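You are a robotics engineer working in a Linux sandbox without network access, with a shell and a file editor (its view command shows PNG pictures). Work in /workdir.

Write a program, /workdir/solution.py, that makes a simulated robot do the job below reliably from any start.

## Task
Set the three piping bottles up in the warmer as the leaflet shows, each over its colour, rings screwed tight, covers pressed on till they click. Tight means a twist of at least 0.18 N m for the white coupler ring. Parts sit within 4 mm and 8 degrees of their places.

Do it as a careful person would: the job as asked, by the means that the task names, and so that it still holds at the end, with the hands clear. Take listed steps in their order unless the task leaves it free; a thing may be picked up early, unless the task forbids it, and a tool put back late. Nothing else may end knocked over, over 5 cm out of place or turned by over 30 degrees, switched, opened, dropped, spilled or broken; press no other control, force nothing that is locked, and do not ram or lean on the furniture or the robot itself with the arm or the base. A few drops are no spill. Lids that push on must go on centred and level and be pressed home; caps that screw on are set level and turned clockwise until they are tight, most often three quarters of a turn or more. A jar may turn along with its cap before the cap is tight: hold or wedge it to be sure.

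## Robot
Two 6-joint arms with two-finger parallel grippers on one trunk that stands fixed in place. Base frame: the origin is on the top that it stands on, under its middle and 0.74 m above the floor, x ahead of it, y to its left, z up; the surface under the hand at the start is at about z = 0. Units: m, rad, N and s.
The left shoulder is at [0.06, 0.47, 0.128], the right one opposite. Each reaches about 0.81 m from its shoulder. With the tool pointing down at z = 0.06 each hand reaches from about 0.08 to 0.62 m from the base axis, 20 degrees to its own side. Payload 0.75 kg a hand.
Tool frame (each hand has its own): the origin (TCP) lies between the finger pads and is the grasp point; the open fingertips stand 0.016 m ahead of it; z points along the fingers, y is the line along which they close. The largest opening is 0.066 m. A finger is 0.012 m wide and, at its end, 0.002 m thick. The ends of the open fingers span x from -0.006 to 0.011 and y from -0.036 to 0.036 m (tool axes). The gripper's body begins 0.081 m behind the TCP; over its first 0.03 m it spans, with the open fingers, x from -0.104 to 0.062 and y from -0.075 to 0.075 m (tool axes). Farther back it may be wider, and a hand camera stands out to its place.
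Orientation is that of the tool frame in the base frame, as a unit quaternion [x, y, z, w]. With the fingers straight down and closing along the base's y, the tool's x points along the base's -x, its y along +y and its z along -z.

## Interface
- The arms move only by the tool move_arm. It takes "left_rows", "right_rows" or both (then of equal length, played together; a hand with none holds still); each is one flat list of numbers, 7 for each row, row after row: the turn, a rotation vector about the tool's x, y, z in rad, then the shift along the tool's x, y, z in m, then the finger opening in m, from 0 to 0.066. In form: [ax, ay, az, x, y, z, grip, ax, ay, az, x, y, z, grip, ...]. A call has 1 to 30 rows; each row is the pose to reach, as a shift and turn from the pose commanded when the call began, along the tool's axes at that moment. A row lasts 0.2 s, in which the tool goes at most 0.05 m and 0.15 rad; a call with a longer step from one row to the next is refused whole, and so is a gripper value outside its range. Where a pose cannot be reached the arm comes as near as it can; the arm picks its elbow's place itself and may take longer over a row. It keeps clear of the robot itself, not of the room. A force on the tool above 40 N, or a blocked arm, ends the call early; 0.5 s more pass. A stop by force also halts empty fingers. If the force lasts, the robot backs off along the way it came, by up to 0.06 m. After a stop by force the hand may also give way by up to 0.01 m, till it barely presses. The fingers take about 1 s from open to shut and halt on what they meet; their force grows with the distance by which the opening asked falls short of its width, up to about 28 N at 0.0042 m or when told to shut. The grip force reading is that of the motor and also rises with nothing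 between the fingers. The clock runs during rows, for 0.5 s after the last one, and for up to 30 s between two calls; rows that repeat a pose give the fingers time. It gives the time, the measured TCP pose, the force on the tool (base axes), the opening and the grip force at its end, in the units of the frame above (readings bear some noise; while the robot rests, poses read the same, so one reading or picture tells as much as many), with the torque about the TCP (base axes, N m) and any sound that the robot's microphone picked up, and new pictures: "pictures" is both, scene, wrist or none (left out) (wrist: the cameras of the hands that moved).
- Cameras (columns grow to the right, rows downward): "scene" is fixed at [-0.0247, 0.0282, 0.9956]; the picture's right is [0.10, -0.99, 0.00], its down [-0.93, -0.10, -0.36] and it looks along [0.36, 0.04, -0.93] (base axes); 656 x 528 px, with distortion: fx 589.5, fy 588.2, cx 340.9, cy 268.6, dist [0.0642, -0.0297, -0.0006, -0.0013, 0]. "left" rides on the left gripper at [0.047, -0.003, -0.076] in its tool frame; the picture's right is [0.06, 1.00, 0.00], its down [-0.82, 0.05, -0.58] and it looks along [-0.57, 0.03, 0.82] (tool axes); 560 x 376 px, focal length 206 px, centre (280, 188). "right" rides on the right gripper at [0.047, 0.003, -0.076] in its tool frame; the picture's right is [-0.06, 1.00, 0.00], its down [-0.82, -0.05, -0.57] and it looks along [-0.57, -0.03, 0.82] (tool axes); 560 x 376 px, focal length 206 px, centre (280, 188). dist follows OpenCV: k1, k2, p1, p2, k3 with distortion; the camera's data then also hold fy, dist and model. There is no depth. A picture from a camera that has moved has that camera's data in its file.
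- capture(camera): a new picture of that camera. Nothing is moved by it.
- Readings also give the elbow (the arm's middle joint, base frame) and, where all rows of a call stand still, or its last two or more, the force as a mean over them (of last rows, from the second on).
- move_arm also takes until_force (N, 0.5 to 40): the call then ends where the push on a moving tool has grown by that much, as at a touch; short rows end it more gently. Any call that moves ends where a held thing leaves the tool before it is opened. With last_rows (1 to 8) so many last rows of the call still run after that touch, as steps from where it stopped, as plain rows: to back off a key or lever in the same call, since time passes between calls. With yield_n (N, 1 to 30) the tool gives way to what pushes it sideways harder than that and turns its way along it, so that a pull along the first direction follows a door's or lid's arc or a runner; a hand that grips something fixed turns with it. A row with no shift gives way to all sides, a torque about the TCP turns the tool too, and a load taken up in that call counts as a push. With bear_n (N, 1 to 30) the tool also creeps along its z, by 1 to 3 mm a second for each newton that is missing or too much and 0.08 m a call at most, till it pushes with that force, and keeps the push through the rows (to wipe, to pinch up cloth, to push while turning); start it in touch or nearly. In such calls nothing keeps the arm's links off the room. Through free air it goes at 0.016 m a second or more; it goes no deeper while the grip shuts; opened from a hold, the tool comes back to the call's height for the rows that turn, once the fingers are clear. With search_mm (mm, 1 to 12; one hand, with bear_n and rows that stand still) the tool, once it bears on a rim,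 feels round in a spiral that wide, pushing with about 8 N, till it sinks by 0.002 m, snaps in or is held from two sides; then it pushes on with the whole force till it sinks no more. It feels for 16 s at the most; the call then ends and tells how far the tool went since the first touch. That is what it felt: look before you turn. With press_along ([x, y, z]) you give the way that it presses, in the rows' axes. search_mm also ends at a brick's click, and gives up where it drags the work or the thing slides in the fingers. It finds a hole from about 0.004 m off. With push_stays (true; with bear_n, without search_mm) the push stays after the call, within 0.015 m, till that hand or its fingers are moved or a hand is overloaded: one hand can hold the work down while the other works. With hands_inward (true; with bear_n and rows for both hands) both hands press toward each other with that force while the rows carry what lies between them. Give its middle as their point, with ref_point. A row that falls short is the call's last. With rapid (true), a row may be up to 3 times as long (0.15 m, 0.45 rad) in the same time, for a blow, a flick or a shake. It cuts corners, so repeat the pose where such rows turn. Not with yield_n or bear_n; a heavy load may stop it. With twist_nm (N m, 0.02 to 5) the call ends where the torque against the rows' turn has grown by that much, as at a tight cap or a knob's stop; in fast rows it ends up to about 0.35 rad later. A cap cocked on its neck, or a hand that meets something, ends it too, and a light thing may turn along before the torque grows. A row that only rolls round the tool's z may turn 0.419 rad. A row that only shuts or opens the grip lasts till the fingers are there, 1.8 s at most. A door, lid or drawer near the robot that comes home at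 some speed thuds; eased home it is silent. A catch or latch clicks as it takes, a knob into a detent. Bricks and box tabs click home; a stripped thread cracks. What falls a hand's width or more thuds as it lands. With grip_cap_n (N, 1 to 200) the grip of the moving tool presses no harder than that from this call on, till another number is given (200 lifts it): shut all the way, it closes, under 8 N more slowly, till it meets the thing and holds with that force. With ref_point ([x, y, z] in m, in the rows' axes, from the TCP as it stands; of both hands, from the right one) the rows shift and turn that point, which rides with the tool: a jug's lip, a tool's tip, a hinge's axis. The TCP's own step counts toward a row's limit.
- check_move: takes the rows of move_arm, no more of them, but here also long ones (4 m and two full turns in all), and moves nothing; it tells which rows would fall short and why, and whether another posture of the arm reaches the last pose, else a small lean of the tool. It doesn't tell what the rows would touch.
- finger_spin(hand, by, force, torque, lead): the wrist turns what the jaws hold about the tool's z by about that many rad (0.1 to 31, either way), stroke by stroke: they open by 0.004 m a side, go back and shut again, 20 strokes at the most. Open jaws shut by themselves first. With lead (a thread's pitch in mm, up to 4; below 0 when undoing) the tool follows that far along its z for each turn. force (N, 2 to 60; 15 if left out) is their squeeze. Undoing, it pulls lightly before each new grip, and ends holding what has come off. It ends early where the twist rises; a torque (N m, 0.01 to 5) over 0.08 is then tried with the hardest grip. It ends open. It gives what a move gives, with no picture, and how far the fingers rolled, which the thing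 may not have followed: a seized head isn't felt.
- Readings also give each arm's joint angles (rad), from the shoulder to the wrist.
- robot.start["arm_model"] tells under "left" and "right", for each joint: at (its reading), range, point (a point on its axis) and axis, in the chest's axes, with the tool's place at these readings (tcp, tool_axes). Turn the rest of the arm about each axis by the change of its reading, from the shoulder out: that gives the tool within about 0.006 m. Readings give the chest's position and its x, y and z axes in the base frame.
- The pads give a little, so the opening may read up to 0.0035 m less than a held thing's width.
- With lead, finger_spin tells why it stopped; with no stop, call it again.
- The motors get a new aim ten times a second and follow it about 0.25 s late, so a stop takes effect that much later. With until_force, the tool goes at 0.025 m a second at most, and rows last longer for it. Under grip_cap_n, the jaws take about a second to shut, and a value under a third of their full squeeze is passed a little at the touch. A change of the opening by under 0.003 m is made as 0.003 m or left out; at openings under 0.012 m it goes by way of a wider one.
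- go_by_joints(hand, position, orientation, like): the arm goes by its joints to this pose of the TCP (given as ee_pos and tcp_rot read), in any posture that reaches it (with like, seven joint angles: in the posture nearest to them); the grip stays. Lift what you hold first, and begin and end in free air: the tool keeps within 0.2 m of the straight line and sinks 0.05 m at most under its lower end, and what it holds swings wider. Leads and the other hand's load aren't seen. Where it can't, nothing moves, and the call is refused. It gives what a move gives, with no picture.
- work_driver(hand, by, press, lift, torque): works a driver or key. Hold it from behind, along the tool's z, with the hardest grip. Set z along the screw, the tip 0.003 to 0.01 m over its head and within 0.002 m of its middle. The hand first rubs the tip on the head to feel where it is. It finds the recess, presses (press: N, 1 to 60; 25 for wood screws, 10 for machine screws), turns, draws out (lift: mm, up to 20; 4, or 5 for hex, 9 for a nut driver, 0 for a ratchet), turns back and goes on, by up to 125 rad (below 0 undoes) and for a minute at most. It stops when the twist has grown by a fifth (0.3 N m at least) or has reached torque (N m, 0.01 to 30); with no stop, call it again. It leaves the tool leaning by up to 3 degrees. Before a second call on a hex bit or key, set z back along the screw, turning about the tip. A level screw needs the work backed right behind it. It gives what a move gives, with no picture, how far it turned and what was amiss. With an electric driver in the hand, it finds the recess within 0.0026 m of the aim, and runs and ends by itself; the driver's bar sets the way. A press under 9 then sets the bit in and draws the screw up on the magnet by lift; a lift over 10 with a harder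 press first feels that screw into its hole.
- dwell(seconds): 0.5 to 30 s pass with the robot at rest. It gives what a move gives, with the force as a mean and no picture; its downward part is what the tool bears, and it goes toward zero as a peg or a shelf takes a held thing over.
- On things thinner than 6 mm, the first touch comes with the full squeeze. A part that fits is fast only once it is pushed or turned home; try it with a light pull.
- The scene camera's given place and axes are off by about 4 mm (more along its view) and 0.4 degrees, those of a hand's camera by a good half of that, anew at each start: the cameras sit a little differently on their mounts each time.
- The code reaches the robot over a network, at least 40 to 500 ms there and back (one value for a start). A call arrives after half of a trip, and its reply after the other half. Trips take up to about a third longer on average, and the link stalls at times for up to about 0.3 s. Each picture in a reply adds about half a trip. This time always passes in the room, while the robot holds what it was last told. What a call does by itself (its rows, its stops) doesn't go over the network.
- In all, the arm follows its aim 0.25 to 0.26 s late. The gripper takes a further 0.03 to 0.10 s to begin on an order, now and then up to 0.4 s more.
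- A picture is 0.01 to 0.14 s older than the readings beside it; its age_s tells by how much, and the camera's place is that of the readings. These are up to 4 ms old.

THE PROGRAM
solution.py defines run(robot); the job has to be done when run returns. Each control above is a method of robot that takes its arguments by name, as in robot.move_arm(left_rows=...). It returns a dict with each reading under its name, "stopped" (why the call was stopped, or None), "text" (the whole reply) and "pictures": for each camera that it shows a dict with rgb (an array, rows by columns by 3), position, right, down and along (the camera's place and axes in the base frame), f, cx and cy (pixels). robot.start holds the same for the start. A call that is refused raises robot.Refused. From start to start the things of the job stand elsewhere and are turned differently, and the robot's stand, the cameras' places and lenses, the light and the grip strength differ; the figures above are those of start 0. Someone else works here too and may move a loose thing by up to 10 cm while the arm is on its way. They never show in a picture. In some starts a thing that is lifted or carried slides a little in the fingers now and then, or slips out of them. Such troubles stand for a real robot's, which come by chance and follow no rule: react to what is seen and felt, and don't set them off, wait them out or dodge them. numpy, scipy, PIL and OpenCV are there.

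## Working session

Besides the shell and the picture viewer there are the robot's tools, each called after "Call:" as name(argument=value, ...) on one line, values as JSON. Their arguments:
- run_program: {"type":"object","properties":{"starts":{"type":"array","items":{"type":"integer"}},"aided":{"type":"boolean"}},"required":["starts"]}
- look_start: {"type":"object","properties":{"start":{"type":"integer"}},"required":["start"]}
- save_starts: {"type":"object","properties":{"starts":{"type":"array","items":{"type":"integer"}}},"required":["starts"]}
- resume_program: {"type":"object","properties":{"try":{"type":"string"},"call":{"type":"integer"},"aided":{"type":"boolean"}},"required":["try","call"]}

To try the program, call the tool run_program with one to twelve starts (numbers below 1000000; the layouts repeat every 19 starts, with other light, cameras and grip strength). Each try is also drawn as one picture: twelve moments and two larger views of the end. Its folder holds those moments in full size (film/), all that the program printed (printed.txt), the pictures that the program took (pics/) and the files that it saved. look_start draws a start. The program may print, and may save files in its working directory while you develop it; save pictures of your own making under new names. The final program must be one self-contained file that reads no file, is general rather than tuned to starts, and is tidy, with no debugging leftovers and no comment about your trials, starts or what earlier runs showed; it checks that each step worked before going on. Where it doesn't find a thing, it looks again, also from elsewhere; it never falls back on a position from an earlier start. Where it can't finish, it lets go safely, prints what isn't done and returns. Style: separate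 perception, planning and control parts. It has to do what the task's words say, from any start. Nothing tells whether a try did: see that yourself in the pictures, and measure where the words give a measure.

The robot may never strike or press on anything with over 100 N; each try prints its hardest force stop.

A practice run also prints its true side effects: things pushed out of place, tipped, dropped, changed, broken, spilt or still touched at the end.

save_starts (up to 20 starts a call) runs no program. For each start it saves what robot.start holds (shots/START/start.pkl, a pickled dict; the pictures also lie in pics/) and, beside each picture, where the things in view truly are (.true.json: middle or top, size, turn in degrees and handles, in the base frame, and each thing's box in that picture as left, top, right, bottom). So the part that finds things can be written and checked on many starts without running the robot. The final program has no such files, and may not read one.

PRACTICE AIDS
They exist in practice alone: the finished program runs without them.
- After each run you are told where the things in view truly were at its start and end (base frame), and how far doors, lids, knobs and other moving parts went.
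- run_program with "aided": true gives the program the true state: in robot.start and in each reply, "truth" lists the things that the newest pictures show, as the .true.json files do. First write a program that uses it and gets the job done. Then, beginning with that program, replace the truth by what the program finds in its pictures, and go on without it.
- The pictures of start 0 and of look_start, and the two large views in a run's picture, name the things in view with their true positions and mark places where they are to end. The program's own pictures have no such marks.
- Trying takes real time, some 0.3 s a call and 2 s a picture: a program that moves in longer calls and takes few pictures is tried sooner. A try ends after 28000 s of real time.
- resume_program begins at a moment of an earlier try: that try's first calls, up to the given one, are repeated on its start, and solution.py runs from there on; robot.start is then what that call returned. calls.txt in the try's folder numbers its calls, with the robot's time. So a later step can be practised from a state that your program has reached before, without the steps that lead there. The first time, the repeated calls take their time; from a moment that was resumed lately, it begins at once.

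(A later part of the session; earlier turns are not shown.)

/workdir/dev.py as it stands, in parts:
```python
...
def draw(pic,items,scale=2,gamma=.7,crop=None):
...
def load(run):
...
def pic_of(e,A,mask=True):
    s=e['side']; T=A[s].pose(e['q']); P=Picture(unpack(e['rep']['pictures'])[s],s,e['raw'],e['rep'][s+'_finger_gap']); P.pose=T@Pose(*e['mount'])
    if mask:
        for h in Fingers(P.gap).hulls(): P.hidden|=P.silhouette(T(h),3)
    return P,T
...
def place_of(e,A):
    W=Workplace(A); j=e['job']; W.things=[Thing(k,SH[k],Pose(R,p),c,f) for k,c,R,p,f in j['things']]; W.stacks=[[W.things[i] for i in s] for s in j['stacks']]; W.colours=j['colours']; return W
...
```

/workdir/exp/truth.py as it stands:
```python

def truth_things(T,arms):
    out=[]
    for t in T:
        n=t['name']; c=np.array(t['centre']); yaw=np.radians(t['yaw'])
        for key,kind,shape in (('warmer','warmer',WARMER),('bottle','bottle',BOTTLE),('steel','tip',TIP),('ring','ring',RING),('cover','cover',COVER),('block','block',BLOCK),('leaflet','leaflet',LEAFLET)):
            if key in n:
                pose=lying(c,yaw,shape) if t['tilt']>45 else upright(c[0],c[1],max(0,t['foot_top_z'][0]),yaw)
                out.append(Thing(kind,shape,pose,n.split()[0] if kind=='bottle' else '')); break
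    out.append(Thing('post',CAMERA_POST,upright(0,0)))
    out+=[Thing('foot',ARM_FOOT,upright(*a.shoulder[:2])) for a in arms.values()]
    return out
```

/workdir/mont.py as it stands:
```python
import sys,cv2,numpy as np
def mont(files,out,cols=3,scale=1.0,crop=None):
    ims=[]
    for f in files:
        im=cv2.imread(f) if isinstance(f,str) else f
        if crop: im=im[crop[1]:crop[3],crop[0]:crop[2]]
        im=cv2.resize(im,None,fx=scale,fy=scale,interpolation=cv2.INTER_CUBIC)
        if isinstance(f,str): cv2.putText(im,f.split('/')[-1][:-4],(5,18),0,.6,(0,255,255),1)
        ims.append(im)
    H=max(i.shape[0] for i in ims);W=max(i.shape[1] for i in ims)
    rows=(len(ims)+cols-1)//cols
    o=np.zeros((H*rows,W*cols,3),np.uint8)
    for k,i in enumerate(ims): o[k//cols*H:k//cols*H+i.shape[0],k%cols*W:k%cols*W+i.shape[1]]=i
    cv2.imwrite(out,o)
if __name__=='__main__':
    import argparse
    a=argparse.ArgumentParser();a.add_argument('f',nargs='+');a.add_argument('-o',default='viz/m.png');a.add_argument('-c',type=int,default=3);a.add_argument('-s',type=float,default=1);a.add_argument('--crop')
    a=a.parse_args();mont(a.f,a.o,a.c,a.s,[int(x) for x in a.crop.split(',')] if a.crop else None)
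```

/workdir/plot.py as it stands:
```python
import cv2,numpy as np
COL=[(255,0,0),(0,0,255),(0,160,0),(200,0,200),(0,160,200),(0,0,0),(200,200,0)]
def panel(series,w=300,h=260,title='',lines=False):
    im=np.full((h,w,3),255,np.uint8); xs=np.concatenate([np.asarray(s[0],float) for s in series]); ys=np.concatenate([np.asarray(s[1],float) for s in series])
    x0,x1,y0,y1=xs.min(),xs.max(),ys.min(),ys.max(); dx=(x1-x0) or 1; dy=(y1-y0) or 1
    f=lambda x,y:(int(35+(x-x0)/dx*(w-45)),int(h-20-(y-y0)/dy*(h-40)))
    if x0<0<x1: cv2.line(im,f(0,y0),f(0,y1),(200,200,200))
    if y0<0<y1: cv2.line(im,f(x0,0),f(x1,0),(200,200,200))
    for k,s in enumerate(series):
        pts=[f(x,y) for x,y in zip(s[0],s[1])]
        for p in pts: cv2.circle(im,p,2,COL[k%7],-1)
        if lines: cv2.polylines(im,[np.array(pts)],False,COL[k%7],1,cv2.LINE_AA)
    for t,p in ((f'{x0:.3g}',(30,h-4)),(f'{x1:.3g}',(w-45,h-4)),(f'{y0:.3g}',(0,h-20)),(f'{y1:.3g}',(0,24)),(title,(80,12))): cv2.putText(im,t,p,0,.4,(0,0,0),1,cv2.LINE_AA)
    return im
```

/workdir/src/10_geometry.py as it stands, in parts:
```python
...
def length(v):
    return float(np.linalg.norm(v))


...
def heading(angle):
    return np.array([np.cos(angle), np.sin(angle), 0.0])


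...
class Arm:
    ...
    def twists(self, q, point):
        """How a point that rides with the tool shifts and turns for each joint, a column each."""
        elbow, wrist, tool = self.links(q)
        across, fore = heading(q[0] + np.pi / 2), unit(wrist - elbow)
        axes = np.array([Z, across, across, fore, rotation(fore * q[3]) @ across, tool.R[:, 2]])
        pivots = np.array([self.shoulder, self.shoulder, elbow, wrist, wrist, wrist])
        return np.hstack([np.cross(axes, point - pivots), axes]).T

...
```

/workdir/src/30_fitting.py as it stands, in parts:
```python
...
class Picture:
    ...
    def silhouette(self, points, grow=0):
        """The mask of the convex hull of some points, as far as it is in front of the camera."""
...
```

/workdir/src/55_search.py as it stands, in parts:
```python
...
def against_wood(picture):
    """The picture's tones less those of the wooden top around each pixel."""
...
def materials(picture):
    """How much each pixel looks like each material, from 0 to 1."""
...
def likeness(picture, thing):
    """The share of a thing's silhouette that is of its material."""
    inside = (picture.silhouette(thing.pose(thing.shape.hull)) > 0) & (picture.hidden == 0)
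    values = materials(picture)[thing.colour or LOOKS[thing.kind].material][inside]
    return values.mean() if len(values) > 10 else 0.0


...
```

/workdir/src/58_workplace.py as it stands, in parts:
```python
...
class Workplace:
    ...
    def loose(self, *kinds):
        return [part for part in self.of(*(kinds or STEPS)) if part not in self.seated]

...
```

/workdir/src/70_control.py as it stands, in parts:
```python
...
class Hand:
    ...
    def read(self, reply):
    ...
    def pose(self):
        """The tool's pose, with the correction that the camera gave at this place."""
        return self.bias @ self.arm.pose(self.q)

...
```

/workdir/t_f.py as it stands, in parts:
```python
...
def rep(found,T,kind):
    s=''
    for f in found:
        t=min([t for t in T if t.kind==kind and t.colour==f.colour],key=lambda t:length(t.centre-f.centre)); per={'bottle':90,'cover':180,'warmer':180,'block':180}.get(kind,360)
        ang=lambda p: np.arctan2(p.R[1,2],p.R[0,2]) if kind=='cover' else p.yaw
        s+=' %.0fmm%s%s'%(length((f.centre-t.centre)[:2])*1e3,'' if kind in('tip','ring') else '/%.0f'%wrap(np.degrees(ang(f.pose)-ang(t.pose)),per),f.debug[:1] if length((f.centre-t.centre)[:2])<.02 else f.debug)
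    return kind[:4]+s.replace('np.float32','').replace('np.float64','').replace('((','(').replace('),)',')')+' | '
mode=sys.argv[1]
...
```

```bash
cd /workdir && tail -22 runs/019_start60/log.txt | cut -c1-170; grep -n -E "PLAN cover|SETBACK|NOT |GONE" runs/019_start6[145]/log.txt | cut -c1-160; grep -m1 -B8 SETBACK runs/019_start65/log.txt | cut -c1-170
```

```text
   hold vs plan [ 0.1  0.  -0.8] [ 0.1  1.  -0.5]
30 go<approach<carry l t=128 [328.7  93.4 136.5] F [0.5, -0.8, -0.1] Tz 0.02 gap 0.0392   | bottle [332  92 116] y162.0 t1
   fit assembly 0.89 n=76 [ 0.  -0.2 -0.4] [0.1 0.3 0. ]
   fit held near 0.69 n=224 [-0.2  0.   0.2] [-0.2  0.1 -0. ]
   line up 0.038 [  0.4   0.2 -17.8] [-0.4  0.3  0.2]
31 glide<line_up<insert l t=129 [329.2  92.8 118. ] F [-0.3, -0.9, 0.8] Tz -0.01 gap 0.0392   | bottle [333  91  97] y162.0 t1
   fit assembly 0.90 n=73 [ 0.3 -0.1 -0.7] [ 0.   0.2 -0. ]
   fit held near 0.69 n=221 [-0.   0.   0.1] [-0.1 -0.   0. ]
   line up 0.038 [0.5 1.3 0.3] [ 0.1  0.  -0. ]
32 glide<line_up<insert l t=131 [328.6  96.5 117.5] F [2.5, -3.9, -2.0] Tz 0.01 gap 0.0392   | bottle [332  94  97] y162.0 t1
   fit assembly 0.87 n=73 [0.6 1.1 0.2] [0.1 0.3 0.1]
   fit held near 0.69 n=222 [ 0. -0. -0.] [ 0. -0. -0.]
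   line up 0.038 [ 2.1 -1.7  1.6] [-0.4 -0.6  0. ]
33 glide<line_up<insert l t=132 [330.1  93.9 119.2] F [2.6, -4.3, -1.8] Tz 0.0 gap 0.0392   | bottle [334  92  97] y162.0 t1
   fit assembly 0.89 n=73 [ 0.3 -0.5  0.7] [ 0.1  0.2 -0. ]
   fit held near 0.69 n=221 [-0.  0.  0.] [-0.  0. -0.]
   line up 0.038 [-0.4  0.   0.5] [0.2 0.1 0.1]
34 glide<insert<put_in l t=135 [333.6  91.5 106.3] F [-5.9, 7.0, 26.6] Tz -0.09 gap 0.0396   | bottle [337  90  91] y162.0 t2
   fit assembly 0.88 n=71 [-0.6  0.  -0.9] [-0.1  0.1 -0. ]
   fit held near 0.49 n=224 [-0.9  0.6  0.8] [1.  0.5 0.2]
   fit held far 0.68 n=227 [-1.6  0.5  5.4] [ 1.3  0.6 -0.1]
   short of the seat by 31.7
runs/019_start61/log.txt:618:PLAN cover [ 159.1 -277.1    9.5] right slot 2 cost 1.1 lean -35
runs/019_start61/log.txt:622:   NOT RECOGNISED
runs/019_start61/log.txt:633:PLAN cover [ 108.5 -291.4    9.6] right slot 2 cost 1.1 lean -35
runs/019_start61/log.txt:709:PLAN cover [169.   18.9   9.5] left slot 0 cost 1.3 lean 45
runs/019_start61/log.txt:720:SETBACK the cover was lost from sight
runs/019_start61/log.txt:724:PLAN cover [172.1  17.3  10.9] left slot 0 cost 1.3 lean 45
runs/019_start61/log.txt:732:SETBACK the cover was lost from sight
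runs/019_start61/log.txt:735:PLAN cover [172.4  16.8  11.4] left slot 0 cost 1.3 lean 45
runs/019_start61/log.txt:743:SETBACK the cover was lost from sight
runs/019_start61/log.txt:746:PLAN cover [172.4  16.3  11.8] left slot 0 cost 1.3 lean 45
runs/019_start61/log.txt:754:SETBACK the cover was lost from sight
runs/019_start61/log.txt:757:PLAN cover [172.1  16.8  11.7] left slot 0 cost 1.3 lean 45
runs/019_start61/log.txt:765:SETBACK the cover was lost from sight
runs/019_start61/log.txt:768:PLAN cover [172.   17.2  11.5] left slot 0 cost 1.3 lean 45
runs/019_start61/log.txt:779:SETBACK the cover was lost from sight
runs/019_start64/log.txt:678:PLAN cover [ 222.3 -275.     9.6] right slot 1 cost 1.2 lean -35
runs/019_start64/log.txt:742:PLAN cover [ 460.6 -271.2    9.5] right slot 2 cost 1.5 lean 35
runs/019_start64/log.txt:806:PLAN cover [360.5  30.9   9.7] left slot None cost 2.3 lean 0
runs/019_start64/log.txt:828:PLAN cover [267.   -9.    9.8] left slot 0 cost 1.3 lean 45
runs/019_start65/log.txt:689:PLAN cover [ 168.1 -123.8    8.8] right slot 0 cost 1.5 lean 35
runs/019_start65/log.txt:694:PLAN cover [ 169.  -118.    11.1] right slot 0 cost 1.5 lean 35
runs/019_start65/log.txt:705:SETBACK the cover was lost from sight
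runs/019_start65/log.txt:708:PLAN cover [ 168.7 -118.6   10.7] right slot 0 cost 1.5 lean 35
runs/019_start65/log.txt:719:SETBACK the cover was lost from sight
runs/019_start65/log.txt:722:PLAN cover [ 168.4 -118.8   10.8] right slot 0 cost 1.5 lean 35
runs/019_start65/log.txt:733:SETBACK the cover was lost from sight
runs/019_start65/log.txt:736:PLAN cover [ 169.4 -118.9   11.8] right slot 0 cost 1.5 lean 35
runs/019_start65/log.txt:747:SETBACK the cover was lost from sight
runs/019_start65/log.txt:750:PLAN cover [ 168.6 -118.5   11. ] right slot 0 cost 1.5 lean 35
runs/019_start65/log.txt:761:SETBACK the cover was lost from sight
runs/019_start65/log.txt:764:PLAN cover [ 169.  -118.7   11.2] right slot 0 cost 1.5 lean 35
runs/019_start65/log.txt:775:SETBACK the cover was lost from sight
   ends [0.91, 0.71]
   fit cover 0.91 n=115 [ 0. -0.  0.] [-0.1 -0.2  0. ]
   miss [30.9  0.5 45.7]
266 glide<close_in<take r t=808 [ 174.4 -121.5   46. ] F [1.6, 0.9, 1.3] Tz 0.12 gap 0.0395   | cover [ 171 -118   10] y-20.0 t90
   fit cover 0.91 n=118 [ 0.6 -0.1  0.2] [-0.2 -0.4 -0.2]
   miss [13.6 -0.7 18.9]
267 glide<close_in<take r t=809 [ 175.2 -119.9   23.4] F [0.5, 1.2, 1.2] Tz 0.11 gap 0.0395   | cover [ 171 -118   10] y-20.0 t90
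   fit cover 0.82 n=107 [ 0.4 -0.1  0.2] [-0.1 -0.3  0. ]
SETBACK the cover was lost from sight
```

```bash
cd /workdir && dmesg 2>/dev/null | grep -i -E "oom|killed" | tail -3; cat > t_1.py <<'EOF'
from dev import *
ims=[]
for run,n in (('019_start65',267),('019_start61',None)):
    L,A=load(run)
    if n is None:
        n=int([l for l in open(f'runs/{run}/log.txt').read().split('SETBACK')[0].split('\n') if l[:1].isdigit()][-1].split()[0]); print(n)
    e=L[n]; P,T=pic_of(e,A); W=place_of(e,A)
    part=min(W.loose(),key=lambda t:length(t.centre-T.p))
    im=draw(P,[(part.shape,part.pose)],scale=1); ims.append(im)
    ims.append(np.dstack([materials(P)[k]*255 for k in ('black','steel','wood')]).astype(np.uint8))
    m=P.silhouette(part.pose(part.shape.hull))>0
    print(likeness(P,part),np.median(against_wood(P)[m],0),np.median(P.rgb[m],0), materials(P)['black'].dtype)
mont(ims,'viz/m.png',2)
EOF
python3 t_1.py; grep -h "short of" runs/019*/log.txt | awk '{printf "%s ",$6}'
```

```text
0.14893347 [-0.69  0.06 -0.03] [36. 22. 10.] float32
259
0.044851404 [-0.85 -0.03 -0.01] [31. 19.  9.] float32
0.2 0.8 0.2 0.1 0.2 0.5 -0.4 0.8 31.7 -0.0 0.4 0.2 -0.6 12.1 -0.3 1.9 0.2 -0.9 0.0 1.2 0.6 2.5 1.4 1.4 0.3 -0.1 -1.0 -0.0 0.1 0.5 -0.8 0.7 0.1 -0.1 0.5 0.1 0.3 0.2 0.1 1.7 -0.2 0.3 -0.9 -0.8 -1.3 2.6 0.3 -0.9 -0.5 -0.4 0.2 0.1 0.9 
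```

View /workdir/viz/m.png

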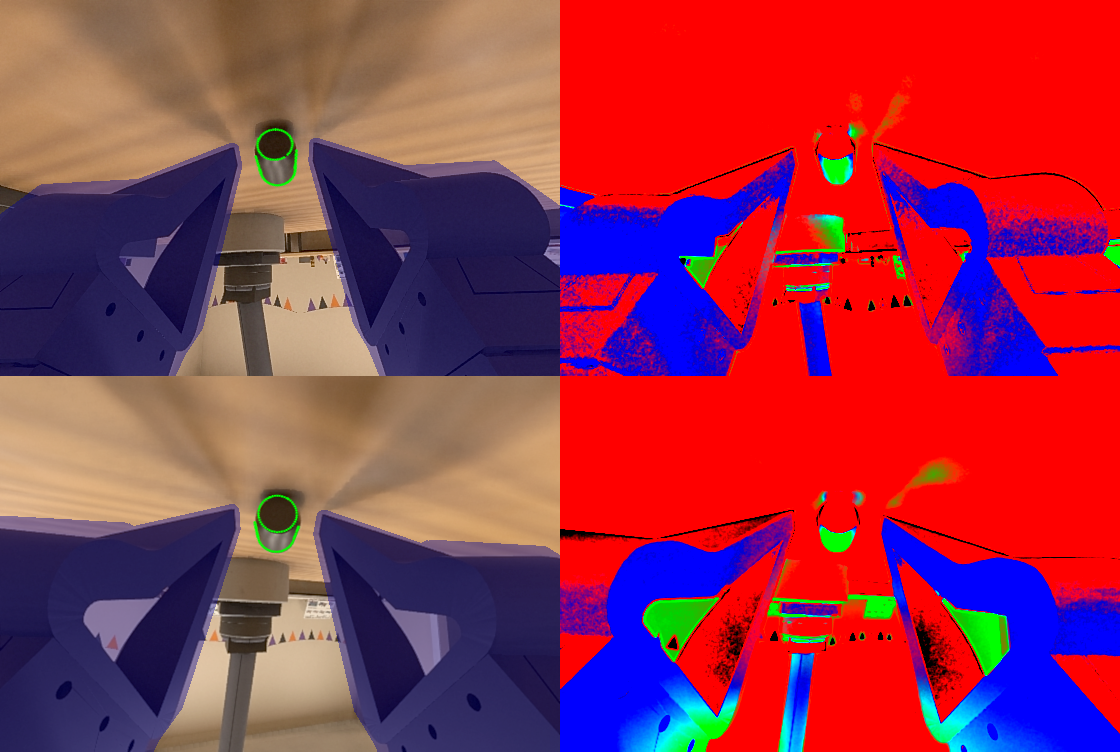

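```bash
cd /workdir && sed -n 618,636p runs/019_start61/log.txt | cut -c1-170; python3 - <<'EOF'
import glob,re,numpy as np
for f in sorted(glob.glob('runs/01[89]*/log.txt')):
    last=''
    for l in open(f):
        if l[:1].isdigit(): last=l
        if 'fit held' in l:
            v=[float(x) for x in re.findall(r'-?\d+\.\d*',l)]
            if np.linalg.norm(v[1:4])>2 or np.linalg.norm(v[4:7])>3.5 or v[0]<.5: print(f[5:16],last[:40],l.strip())
EOF
grep -B12 -A3 "seat by 12.1" runs/019*/log.txt -h | cut -c1-170
```

```text
PLAN cover [ 159.1 -277.1    9.5] right slot 2 cost 1.1 lean -35
222 park<go<approach l t=707 [156.8 732.  273.2] F [0.2, 0.6, -2.0] Tz 0.05 gap 0.0563   
223 go<approach<take r t=712 [ 156.7 -271.1   67.4] F [-0.4, 1.3, 2.1] Tz -0.02 gap 0.04   
   found cover 0/1
   NOT RECOGNISED
224 park<go<look_around r t=718 [ 161.2 -731.6  270.1] F [0.1, -0.2, -2.3] Tz 0.04 gap 0.04   
225 go<look_around<survey_again l t=722 [259.9 177.6 277.9] F [-3.2, 4.9, -4.6] Tz 0.02 gap 0.066   
226 go<look_around<survey_again l t=725 [379.8 300.1 291.9] F [-5.2, 2.3, -4.3] Tz 0.0 gap 0.066   
227 go<look_around<survey_again l t=727 [339.2 260.  288.9] F [4.9, -5.4, 3.2] Tz 0.04 gap 0.066   
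228 park<go<look_around l t=731 [161.9 730.4 273.8] F [0.8, 3.9, 2.3] Tz 0.04 gap 0.066   
229 go<look_around<survey_again r t=735 [ 262.9 -181.1  276.2] F [-3.5, -3.6, -3.5] Tz -0.01 gap 0.066   
230 go<look_around<survey_again r t=737 [ 382.1 -300.8  292. ] F [-4.8, -3.5, -4.5] Tz 0.01 gap 0.066   
231 go<look_around<survey_again r t=740 [ 339.6 -258.4  288.9] F [4.0, 5.7, 3.7] Tz -0.07 gap 0.066   
232 park<look_around<survey_again r t=744 [ 160.2 -730.7  272.6] F [1.9, -4.4, 2.7] Tz -0.04 gap 0.066   
   found cover 3/3 ('', [169, 19, 10], 2.5) ('', [467, -177, 9], 2.3) ('', [108, -291, 10], 1.9)
PLAN cover [ 108.5 -291.4    9.6] right slot 2 cost 1.1 lean -35
233 go<approach<take r t=753 [ 124.7 -295.1   68.9] F [0.5, 1.6, 3.1] Tz 0.04 gap 0.04   | cover [ 114 -290   10] y-80.0 t90
   fit recognised cover 0.58 n=0 [ 1.2  2.4 -0.4] [-0.   0.  -0.3]
   ends [0.8, 0.7]
018_start38 30 go<approach<carry l t=123 [453.5 175. fit held far 0.71 n=225 [-0.2  0.  -3.3] [-0.   1.2 -0.1]
018_start38 52 glide<rise<take l t=164 [422.7 423.2  fit held near 0.62 n=216 [ 1.3 -0.5  1.5] [ 0.1  0.6 -0.1]
018_start38 58 go<approach<carry l t=177 [244.  -27. fit held near 0.74 n=218 [ 0.1 -0.5 -3.5] [ 1.1 -0.4 -0.2]
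018_start38 69 go<approach<carry l t=197 [414.4  31. fit held far 0.71 n=218 [-0.1  0.1 -2.5] [0.2 0.1 0.2]
018_start39 93 glide<rise<take r t=271 [ 482.1 -230. fit held near 0.70 n=98 [1.2 0.4 1.7] [ 0.2 -1.8 -0. ]
018_start39 113 glide<rise<take l t=321 [246.1 -44.6 fit held near 0.71 n=122 [0.1 0.3 2.9] [ 0.1 -0.3 -0. ]
018_start42 86 glide<rise<take l t=248 [ 227.7 -144. fit held near 0.72 n=99 [ 0.3 -0.8  1.9] [-1.2 -0.3  0. ]
018_start47 55 glide<rise<take l t=173 [176.5 192.5  fit held near 0.64 n=225 [ 0.2  1.2 -1.9] [ 1.3 -0.1  0. ]
018_start47 147 glide<rise<take l t=396 [438.8  13.3 fit held near 0.75 n=119 [ 0.  -0.   2.6] [-0.1 -0.1  0. ]
019_start58 51 glide<rise<take l t=199 [529.  325.1  fit held near 0.65 n=224 [-0.6 -0.5  2.7] [-0.9  0.5 -0.1]
019_start60 34 glide<insert<put_in l t=135 [333.6  9 fit held near 0.49 n=224 [-0.9  0.6  0.8] [1.  0.5 0.2]
019_start60 34 glide<insert<put_in l t=135 [333.6  9 fit held far 0.68 n=227 [-1.6  0.5  5.4] [ 1.3  0.6 -0.1]
019_start61 29 glide<rise<take l t=128 [270.9 -18.   fit held near 0.59 n=224 [ 0.4 -0.1  2.8] [ 0.4  0.4 -0. ]
019_start61 75 glide<insert<put_in l t=282 [329.1 22 fit held far 0.76 n=87 [-1.9  1.8  8. ] [-0.3 -0.6  0. ]
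019_start61 79 glide<insert<put_in l t=291 [329.6 22 fit held far 0.89 n=83 [ 1.7 -1.6 -6.4] [ 0.5  0.7 -0. ]
019_start64 29 glide<rise<take l t=126 [276.6 -11.7  fit held near 0.61 n=223 [ 1.  -0.4  3.3] [ 0.   0.3 -0.2]
019_start64 63 glide<rise<take l t=212 [ 253.8 -162. fit held near 0.68 n=93 [ 0.9 -2.   3.2] [-0.6 -0.5 -0. ]
019_start64 64 go<approach<carry l t=216 [328.6 210. fit held far 0.90 n=99 [ 0.3 -0.2 -1.9] [ 2.7  2.6 -0.1]
019_start64 65 glide<line_up<insert l t=218 [331.8 2 fit held far 0.87 n=98 [ 0.9 -1.  -1.5] [3.4 4.  0. ]
019_start64 203 glide<rise<take l t=646 [184.8 -53.  fit held near 0.78 n=127 [0.2 0.6 2. ] [ 0.6 -0.1 -0. ]
019_start64 270 glide<rise<take r t=835 [ 459.4 -267 fit held far 0.79 n=48 [-2.3  5.8  4.3] [ 6.4  2.6 -0.1]
019_start64 292 glide<rise<take l t=895 [368.   29.1 fit held near 0.84 n=88 [-0.2  0.4  3.5] [-1.9 -2.4  0.2]
019_start64 302 glide<rise<take l t=922 [260.6 -15.9 fit held near 0.76 n=50 [-0.7 -0.1  2.7] [-0.3  1.   0.2]
019_start65 29 glide<rise<take l t=123 [358.1  37.5  fit held near 0.60 n=226 [ 1.4 -0.6  2.4] [ 0.3  0.4 -0.1]
019_start65 87 glide<rise<take l t=298 [300.6 -72.6  fit held near 0.75 n=92 [ 1.3 -2.1  2.9] [-3.4 -2.7  0. ]
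019_start65 201 glide<rise<take l t=647 [245.1 -32.9 fit held near 0.76 n=121 [ 0.3 -0.6  4. ] [ 0.5 -0.1 -0. ]
   fit held near 0.88 n=88 [-0.1  0.1  0.2] [ 0. -0.  0.]
   line up 0.01 [-0.9 -0.6 -0.2] [-0.   0.1  0. ]
74 glide<line_up<insert l t=280 [326.  223.8 136.4] F [-1.4, 0.4, 2.9] Tz 0.0 gap 0.0174   | tip [325 225 126] y-137.0 t1
   fit assembly 0.72 n=329 [-0.1 -0.2  0.7] [0.1 0.4 0.2]
   fit stack 0.61 n=60 [-0.2 -0.  -0.1] [-0.  -0.1 -0. ]
   fit held near 0.87 n=86 [-0.  0.  0.] [-0.1 -0.1  0. ]
   line up 0.01 [-0.1  0.3  1.2] [ 0.2 -0.2 -0. ]
75 glide<insert<put_in l t=282 [329.1 222.4 130.9] F [3.1, -2.7, 10.1] Tz -0.02 gap 0.0174   | tip [329 223 122] y-137.0 t13
   fit assembly 0.66 n=289 [ 0.2  0.2 -0.1] [0.1 0.7 0. ]
   fit stack 0.52 n=67 [ 0.2  0.6 -0.2] [-0.   0.1  0. ]
   fit held near 0.54 n=91 [-0.2  0.1  0.1] [ 0.3 -0.2  0. ]
   fit held far 0.76 n=87 [-1.9  1.8  8. ] [-0.3 -0.6  0. ]
   short of the seat by 12.1
76 glide<rise<insert l t=284 [329.3 222.1 131. ] F [0.8, -1.9, 3.8] Tz 0.04 gap 0.0174   | tip [329 222 122] y-137.0 t13
   fit assembly 0.65 n=272 [ 0.4 -0.1  0.5] [ 0.2  0.7 -0.3]
   fit stack 0.49 n=73 [0.3 0.3 0. ] [0. 0. 0.]
```

```bash
cd /workdir && cat t_tau.py | head -40; echo ------; cat t_ff3.py | head -50
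```

```text
from dev import *
from plot import panel
out=[]
for r,S in enumerate((3,5)):
    st=pickle.load(open(f'shots/{S}/start.pkl','rb')); L=pickle.load(open(f'runs/006_start{S}/log.pkl','rb')); A=Arm(st,'left')
    D=[]
    for e in L:
        if e['tag'] not in('V1','V2','down'): continue
        rep=e['rep']; q=e['raw']; J=A.twists(q,A.pose(q).p); W=np.r_[rep.get('left_mean force',rep['left_contact_force']),rep['left_ft_torque']]
        D.append(np.r_[(e['command']-q)*1e3,-J.T@W,['V1','V2','down'].index(e['tag'])])
    D=np.array(D)
    for j in range(6): out.append(panel([(D[D[:,12]==k,j],D[D[:,12]==k,6+j]) for k in range(3)],w=240,h=220,title=f'j{j+1}'))
mont(out,'viz/m.png',6)
print(L[20]['rep']['text'])
------
from dev import *
from scipy.optimize import least_squares
rows=pickle.load(open('ff.pkl','rb')); A=world(4)[1]
for r in rows:
    r['J']=A[r['s']].twists(r['r1'],A[r['s']].pose(r['r1']).p); r['d']=(r['ch'][-1]-r['c0'])-(r['r1']-r['r0']); r['D']=np.diff(np.vstack([r['c0'],r['ch']]),axis=0)
    r['use']=not(r['stopped'] or not r['tag'] or abs(r['F'][2])>5 or r['tag'].startswith('grip'))
    r['big']=np.abs(r['ch'][-1]-r['c0']).max()>.25
def errs(x):
    st={}; out=[]
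    for r in rows:
        k=r['run'],r['s']; l0=st.get(k,np.zeros(6)); l=l0.copy(); f=x[:6]+np.r_[0,x[6],x[7],x[8],x[8],0]*np.abs(r['t1'])
        for d in r['D']: l=np.clip(l+d,-f,f)
        st[k]=l if not r['stopped'] else np.zeros(6)
        if r['use']: out.append(np.r_[r['J']@(r['d']-(l-l0)-np.r_[0,x[9],x[10],x[11],x[11],0]*(r['t1']-r['t0'])),r['big']])
    return np.array(out)
def res(x):
    e=errs(x*1e-3); return (e[:,:6]*[1e3,1e3,1e3,200,200,200]*np.where(e[:,6:]>0,.25,1)).ravel()
x0=np.array([4,12,8,3.5,4,4,0,0,0,0,0,0.])
def show(x):
    e=errs(x*1e-3); print(x,'small',np.sqrt((e[e[:,6]==0,:6]**2).mean(0))*1e3,'big',np.sqrt((e[e[:,6]>0,:6]**2).mean(0))*1e3,(e[:,6]==0).sum())
show(x0)
for free in ([0,1,2,3,4,5],[0,1,2,3,4,5,6],list(range(12))):
    def full(y): x=x0.copy(); x[free]=y; return x
    o=least_squares(lambda y:res(full(y)),x0[free],loss='soft_l1',diff_step=.02,x_scale=1); show(full(o.x))
```

```bash
cd /workdir && cat > t_2.py <<'EOF'
from dev import *
R=[]
for f in sorted(glob.glob('runs/01[89]_*/log.pkl')):
    run=f.split('/')[1]
    try: L,A=load(run)
    except Exception as ex: print(run,ex); continue
    last={}
    for n in sorted(k for k in L if isinstance(k,int)):
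        e=L[n]; s=e['side']; rep=e['rep']; q=e['q']; J=A[s].twists(q,A[s].pose(q).p)
        W=np.r_[rep[s+'_contact_force'],rep[s+'_ft_torque']]; tau=-J.T@W
        c0,r0,ch=e['previous']
        cur=dict(run=run,n=n,s=s,tag=e['tag'],c0=c0,r0=r0,ch=np.array(ch),c1=e['command'],r1=e['raw'],tau=tau,J=J,q=q,W=W,stopped=rep['stopped'],opt=e['options'],pos=np.array(rep[s+'_ee_pos']),rot=np.array(rep[s+'_tcp_rot']),text=rep['text'] if n==60 else '')
        if s in last: cur['tau0']=last[s]['tau']; cur['tag0']=last[s]['tag']; R.append(cur)
        last[s]=cur
pickle.dump(R,open('gl.pkl','wb')); print(len(R))
EOF
python3 t_2.py; cat > t_3.py <<'EOF'
from dev import *
from plot import panel
R=pickle.load(open('gl.pkl','rb'))
G=[r for r in R if r['tag'].startswith(('glide<line_up','glide<close_in')) and not r['stopped'] and r['tag0'].startswith(('glide<line_up','glide<close_in','go<'))]
E=np.array([r['c1']-r['ch'][-1] for r in G])*1e3; D=np.array([r['ch'][-1]-r['c0'] for r in G])*1e3; M=np.array([r['r1']-r['r0'] for r in G])*1e3
T0=np.array([r['tau0'] for r in G]); T1=np.array([r['tau'] for r in G]); W0=np.array([r['c0']-r['r0'] for r in G])*1e3; W1=np.array([r['c1']-r['r1'] for r in G])*1e3
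X=np.array([r['J']@(r['c1']-r['ch'][-1]) for r in G])*1e3
big=np.array([r['tag0'].startswith('go') for r in G])
print(len(G),'joint rms',E.std(0),'tool',X.std(0)); print('after go',E[big].std(0),X[big].std(0),'after glide',E[~big].std(0),X[~big].std(0))
out=[]
for j in range(6): out.append(panel([(D[:,j].clip(-60,60),E[:,j])],w=250,h=230,title=f'err vs dcmd j{j+1}'))
for j in range(6): out.append(panel([(T0[W0[:,j]>0,j],E[W0[:,j]>0,j]),(T0[W0[:,j]<0,j],E[W0[:,j]<0,j])],w=250,h=230,title=f'err vs tau0 j{j+1}'))
for j in range(6): out.append(panel([(T1[W1[:,j]>0,j],E[W1[:,j]>0,j]),(T1[W1[:,j]<0,j],E[W1[:,j]<0,j])],w=250,h=230,title=f'err vs tau1 j{j+1}'))
mont(out,'viz/m.png',6)
EOF
python3 t_3.py
```

```text
2496
487 joint rms [0. 0. 0. 0. 0. 0.] tool [0. 0. 0. 0. 0. 0.]
after go [0. 0. 0. 0. 0. 0.] [0. 0. 0. 0. 0. 0.] after glide [0. 0. 0. 0. 0. 0.] [0. 0. 0. 0. 0. 0.]
```

View /workdir/viz/m.png

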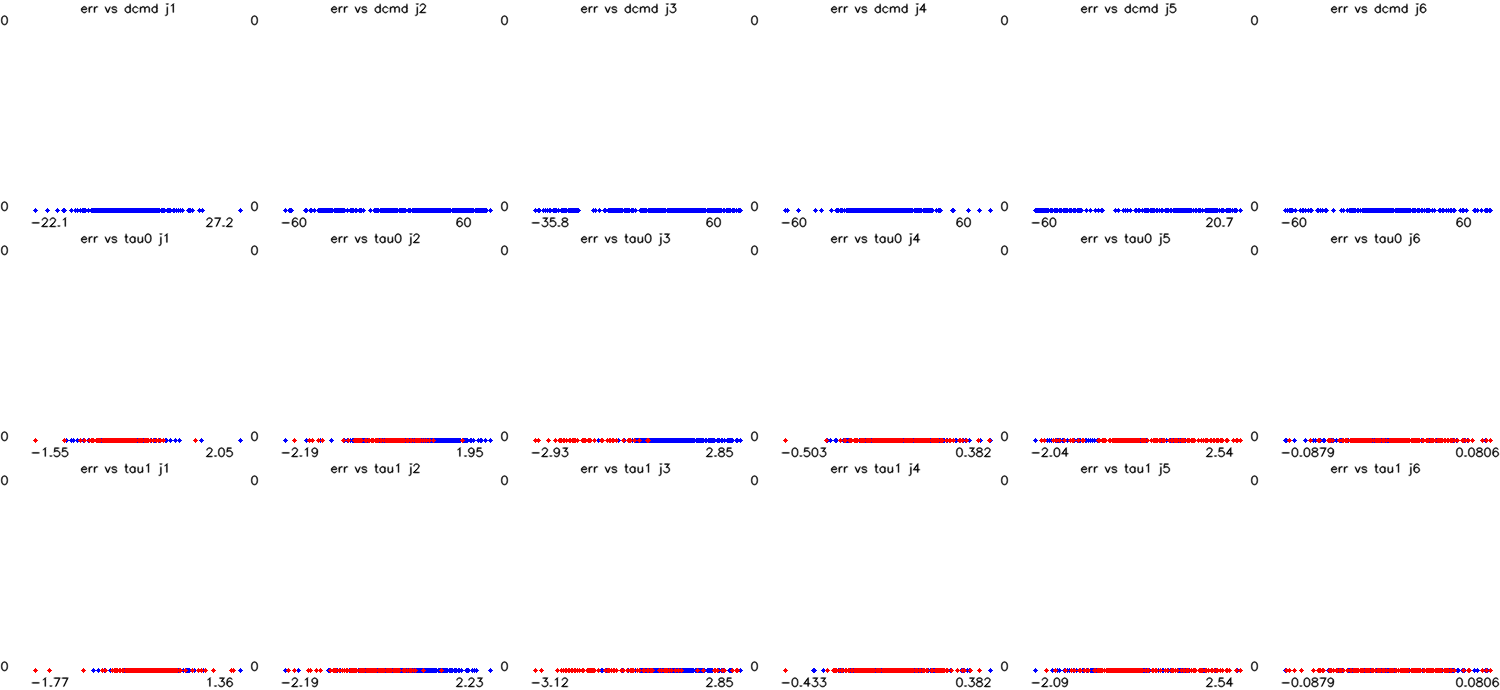

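```bash
cd /workdir && python3 - <<'EOF'
s=open('t_2.py').read().replace("cur['tau0']=last[s]['tau'];","last[s]['c1']=c0; cur['W0']=last[s]['W']; cur['tau0']=last[s]['tau'];")
open('t_2.py','w').write(s)
EOF
python3 t_2.py; python3 t_3.py
```

```text
2496
487 joint rms [2.41 3.32 4.95 4.48 4.68 5.39] tool [0.93 0.85 1.33 3.75 3.33 3.65]
after go [2.71 3.44 4.71 3.43 4.57 4.83] [0.96 0.86 1.26 3.66 3.18 3.91] after glide [2.19 3.23 5.09 5.05 4.71 5.72] [0.91 0.85 1.37 3.81 3.41 3.47]
```

View /workdir/viz/m.png

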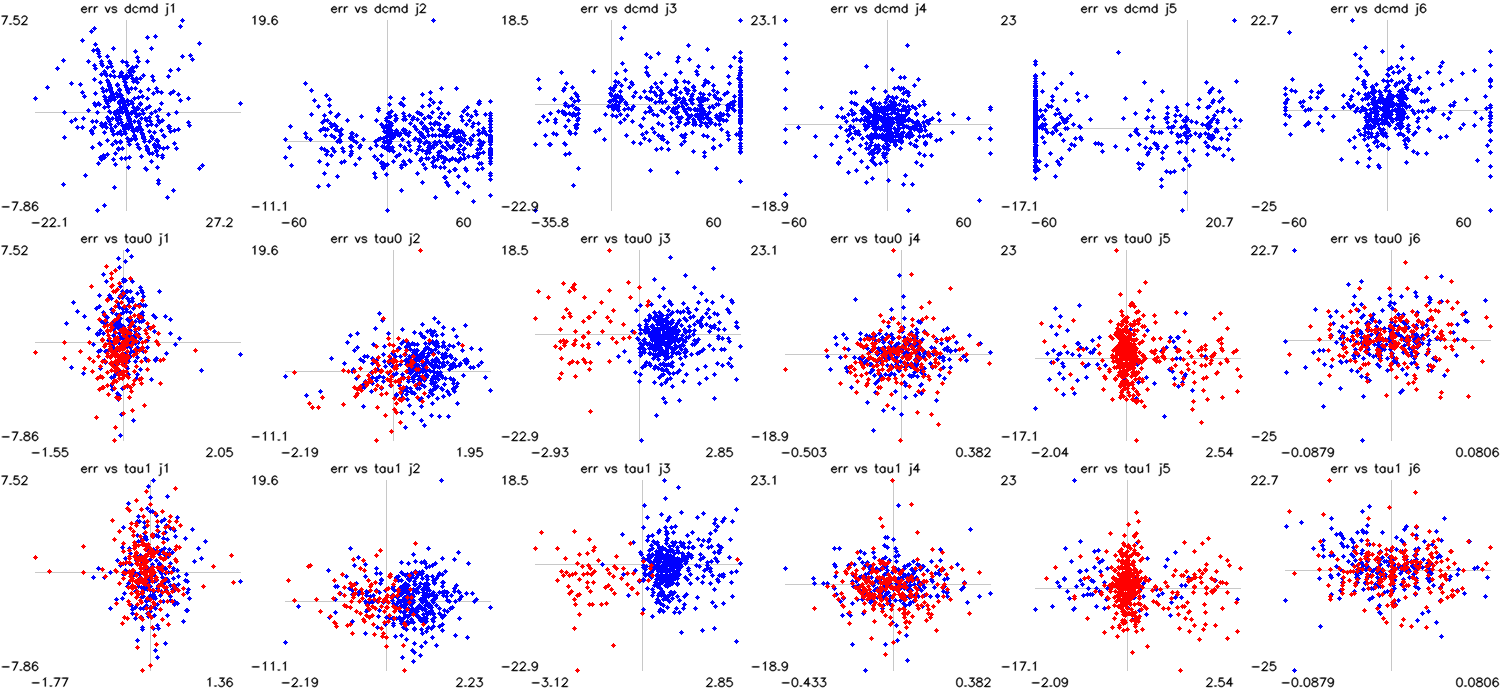

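```bash
cd /workdir && cat > t_3.py <<'EOF'
from dev import *
R=pickle.load(open('gl.pkl','rb'))
ok=lambda r: r['tag'].startswith(('glide<line_up','glide<close_in','glide<press')) and not r['stopped']
P=[(a,b) for a,b in zip(R,R[1:]) if ok(a) and ok(b) and a['run']==b['run'] and a['s']==b['s']]
ea=np.array([a['c1']-a['ch'][-1] for a,b in P]); eb=np.array([b['c1']-b['ch'][-1] for a,b in P])
print(len(P),[round(np.corrcoef(ea[:,j],eb[:,j])[0,1],2) for j in range(6)])
xa=np.array([a['J']@(a['c1']-a['ch'][-1]) for a,b in P]); xb=np.array([b['J']@(b['c1']-b['ch'][-1]) for a,b in P])
print([round(np.corrcoef(xa[:,j],xb[:,j])[0,1],2) for j in range(6)])
G=[r for r in R if ok(r)]
X=np.array([r['J']@(r['c1']-r['ch'][-1]) for r in G])*1e3
def rad(r,x):
    o=heading(r['q'][0]); t=np.cross(Z,o); return np.r_[x[:3]@o,x[:3]@t,x[2],x[3:]@o,x[3:]@t,x[5]]
Xr=np.array([rad(r,x) for r,x in zip(G,X)])
flip=np.array([np.sign(r['c0']-r['r0'])!=np.sign(r['c1']-r['r1']) for r in G])
print('all',Xr.mean(0),Xr.std(0),np.percentile(np.hypot(X[:,0],X[:,1]),[50,90,99,100]))
for name,m in (('no flip j2,j3',~flip[:,1]&~flip[:,2]),('flip j2',flip[:,1]),('flip j3',flip[:,2]),('flip1',flip[:,0]),('noflip1',~flip[:,0]),('flip5',flip[:,4])): print(name,m.sum(),Xr[m].mean(0),Xr[m].std(0))
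E=np.array([r['c1']-r['ch'][-1] for r in G])*1e3; w=np.array([np.sign(r['c1']-r['r1']) for r in G])
print('flip bias',[round((E[flip[:,j],j]*w[flip[:,j],j]).mean(),2) for j in range(6)],'noflip',[round((E[~flip[:,j],j]*w[~flip[:,j],j]).mean(),2) for j in range(6)])
print(np.corrcoef(E.T))
for run in sorted({r['run'] for r in G}):
    m=np.array([r['run']==run for r in G]); print(run,m.sum(),Xr[m].std(0),[round((E[m&flip[:,j],j]*w[m&flip[:,j],j]).mean(),1) for j in range(6)])
g=[r for r in R if r['tag'].startswith('grip<take')]
print('grip',np.array([r['J']@(r['r1']-r['r0']) for r in g]).std(0)*1e3)
EOF
python3 t_3.py 2>&1 | sed 's/np.float64//g'
```

```text
/workdir/t_3.py:21: RuntimeWarning: Mean of empty slice.
  m=np.array([r['run']==run for r in G]); print(run,m.sum(),Xr[m].std(0),[round((E[m&flip[:,j],j]*w[m&flip[:,j],j]).mean(),1) for j in range(6)])
numpy/_core/_methods.py:144: RuntimeWarning: invalid value encountered in scalar divide
  ret = ret.dtype.type(ret / rcount)
305 [(0.13), (-0.23), (-0.44), (-0.43), (-0.3), (-0.34)]
[(-0.1), (-0.28), (-0.43), (-0.38), (-0.35), (-0.28)]
all [ 0.07  0.05  0.02 -0.14  0.27  0.08] [0.82 0.94 1.32 2.88 4.07 3.69] [0.97 1.96 2.79 3.45]
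no flip j2,j3 274 [ 0.14  0.08  0.11 -0.19  0.2   0.08] [0.68 0.9  1.09 2.8  3.63 3.58]
flip j2 165 [-0.13  0.04 -0.2  -0.17  0.48 -0.08] [0.92 0.95 1.55 3.06 4.49 3.91]
flip j3 128 [ 0.08  0.03  0.07 -0.14  0.25  0.32] [1.05 0.95 1.45 3.04 4.53 3.45]
flip1 181 [ 0.06  0.09  0.04 -0.22  0.18  0.01] [0.79 1.06 1.18 2.9  4.07 3.92]
noflip1 328 [ 0.07  0.03  0.01 -0.1   0.32  0.12] [0.84 0.86 1.4  2.87 4.06 3.56]
flip5 114 [ 0.05  0.06  0.09 -0.14  0.37 -0.01] [0.95 0.98 1.36 3.04 4.27 3.81]
flip bias [(-1.12), (-0.66), (2.39), (0.82), (0.82), (0.35)] noflip [(0.28), (0.71), (-0.53), (0.55), (-0.57), (0.39)]
[[ 1.    0.02  0.02 -0.34 -0.01  0.41]
 [ 0.02  1.   -0.59 -0.01  0.4   0.04]
 [ 0.02 -0.59  1.   -0.08 -0.72  0.04]
 [-0.34 -0.01 -0.08  1.    0.05 -0.71]
 [-0.01  0.4  -0.72  0.05  1.   -0.04]
 [ 0.41  0.04  0.04 -0.71 -0.04  1.  ]]
018_start38 26 [0.78 1.06 1.85 1.8  4.25 3.99] [(-0.9), (-3.8), (-2.4), (0.3), (-1.0), (-1.4)]
018_start39 77 [0.79 1.05 1.35 2.7  4.66 3.94] [(-1.0), (-0.0), (1.1), (1.2), (1.1), (1.4)]
018_start42 42 [0.91 0.89 0.85 2.49 3.11 3.48] [(-1.0), (-1.0), (2.5), (0.5), (-2.2), (1.5)]
018_start47 64 [0.94 0.9  1.72 2.82 4.54 2.82] [(-1.4), (0.9), (3.9), (0.6), (1.3), (-1.0)]
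019_start57 6 [0.32 0.68 0.8  1.41 3.03 4.12] [(0.3), (-3.4), (nan), (-1.2), (nan), (-2.1)]
019_start58 12 [0.86 1.1  0.92 2.69 3.55 4.3 ] [(-1.9), (0.6), (nan), (0.9), (nan), (0.1)]
019_start59 11 [0.67 0.74 0.98 3.94 2.96 3.58] [(0.8), (-0.6), (1.7), (2.0), (0.2), (-0.7)]
019_start60 5 [1.27 0.93 0.63 2.01 5.42 1.78] [(-1.7), (-1.2), (nan), (-0.0), (5.9), (-2.5)]
019_start61 65 [0.7  0.88 1.01 3.   3.33 3.34] [(-1.0), (-0.5), (0.8), (0.3), (0.3), (-0.2)]
019_start62 23 [0.98 0.81 1.59 2.35 4.28 3.62] [(-1.3), (-2.2), (0.7), (1.6), (-2.4), (5.1)]
019_start63 19 [0.57 0.81 0.67 2.64 3.6  4.27] [(-2.3), (-0.6), (-0.5), (-1.7), (-3.6), (-1.4)]
019_start64 82 [0.65 1.04 1.35 3.14 3.93 4.06] [(-1.9), (-0.3), (3.4), (1.1), (4.0), (0.1)]
019_start65 64 [1.   0.8  1.37 3.17 4.29 3.45] [(-0.3), (-1.4), (5.8), (2.4), (0.3), (2.2)]
019_start66 13 [0.61 0.66 0.78 3.47 3.32 3.75] [(-1.0), (-1.5), (-8.5), (0.0), (-10.7), (-3.2)]
grip [0.73 0.76 1.03 2.94 2.63 4.19]
```

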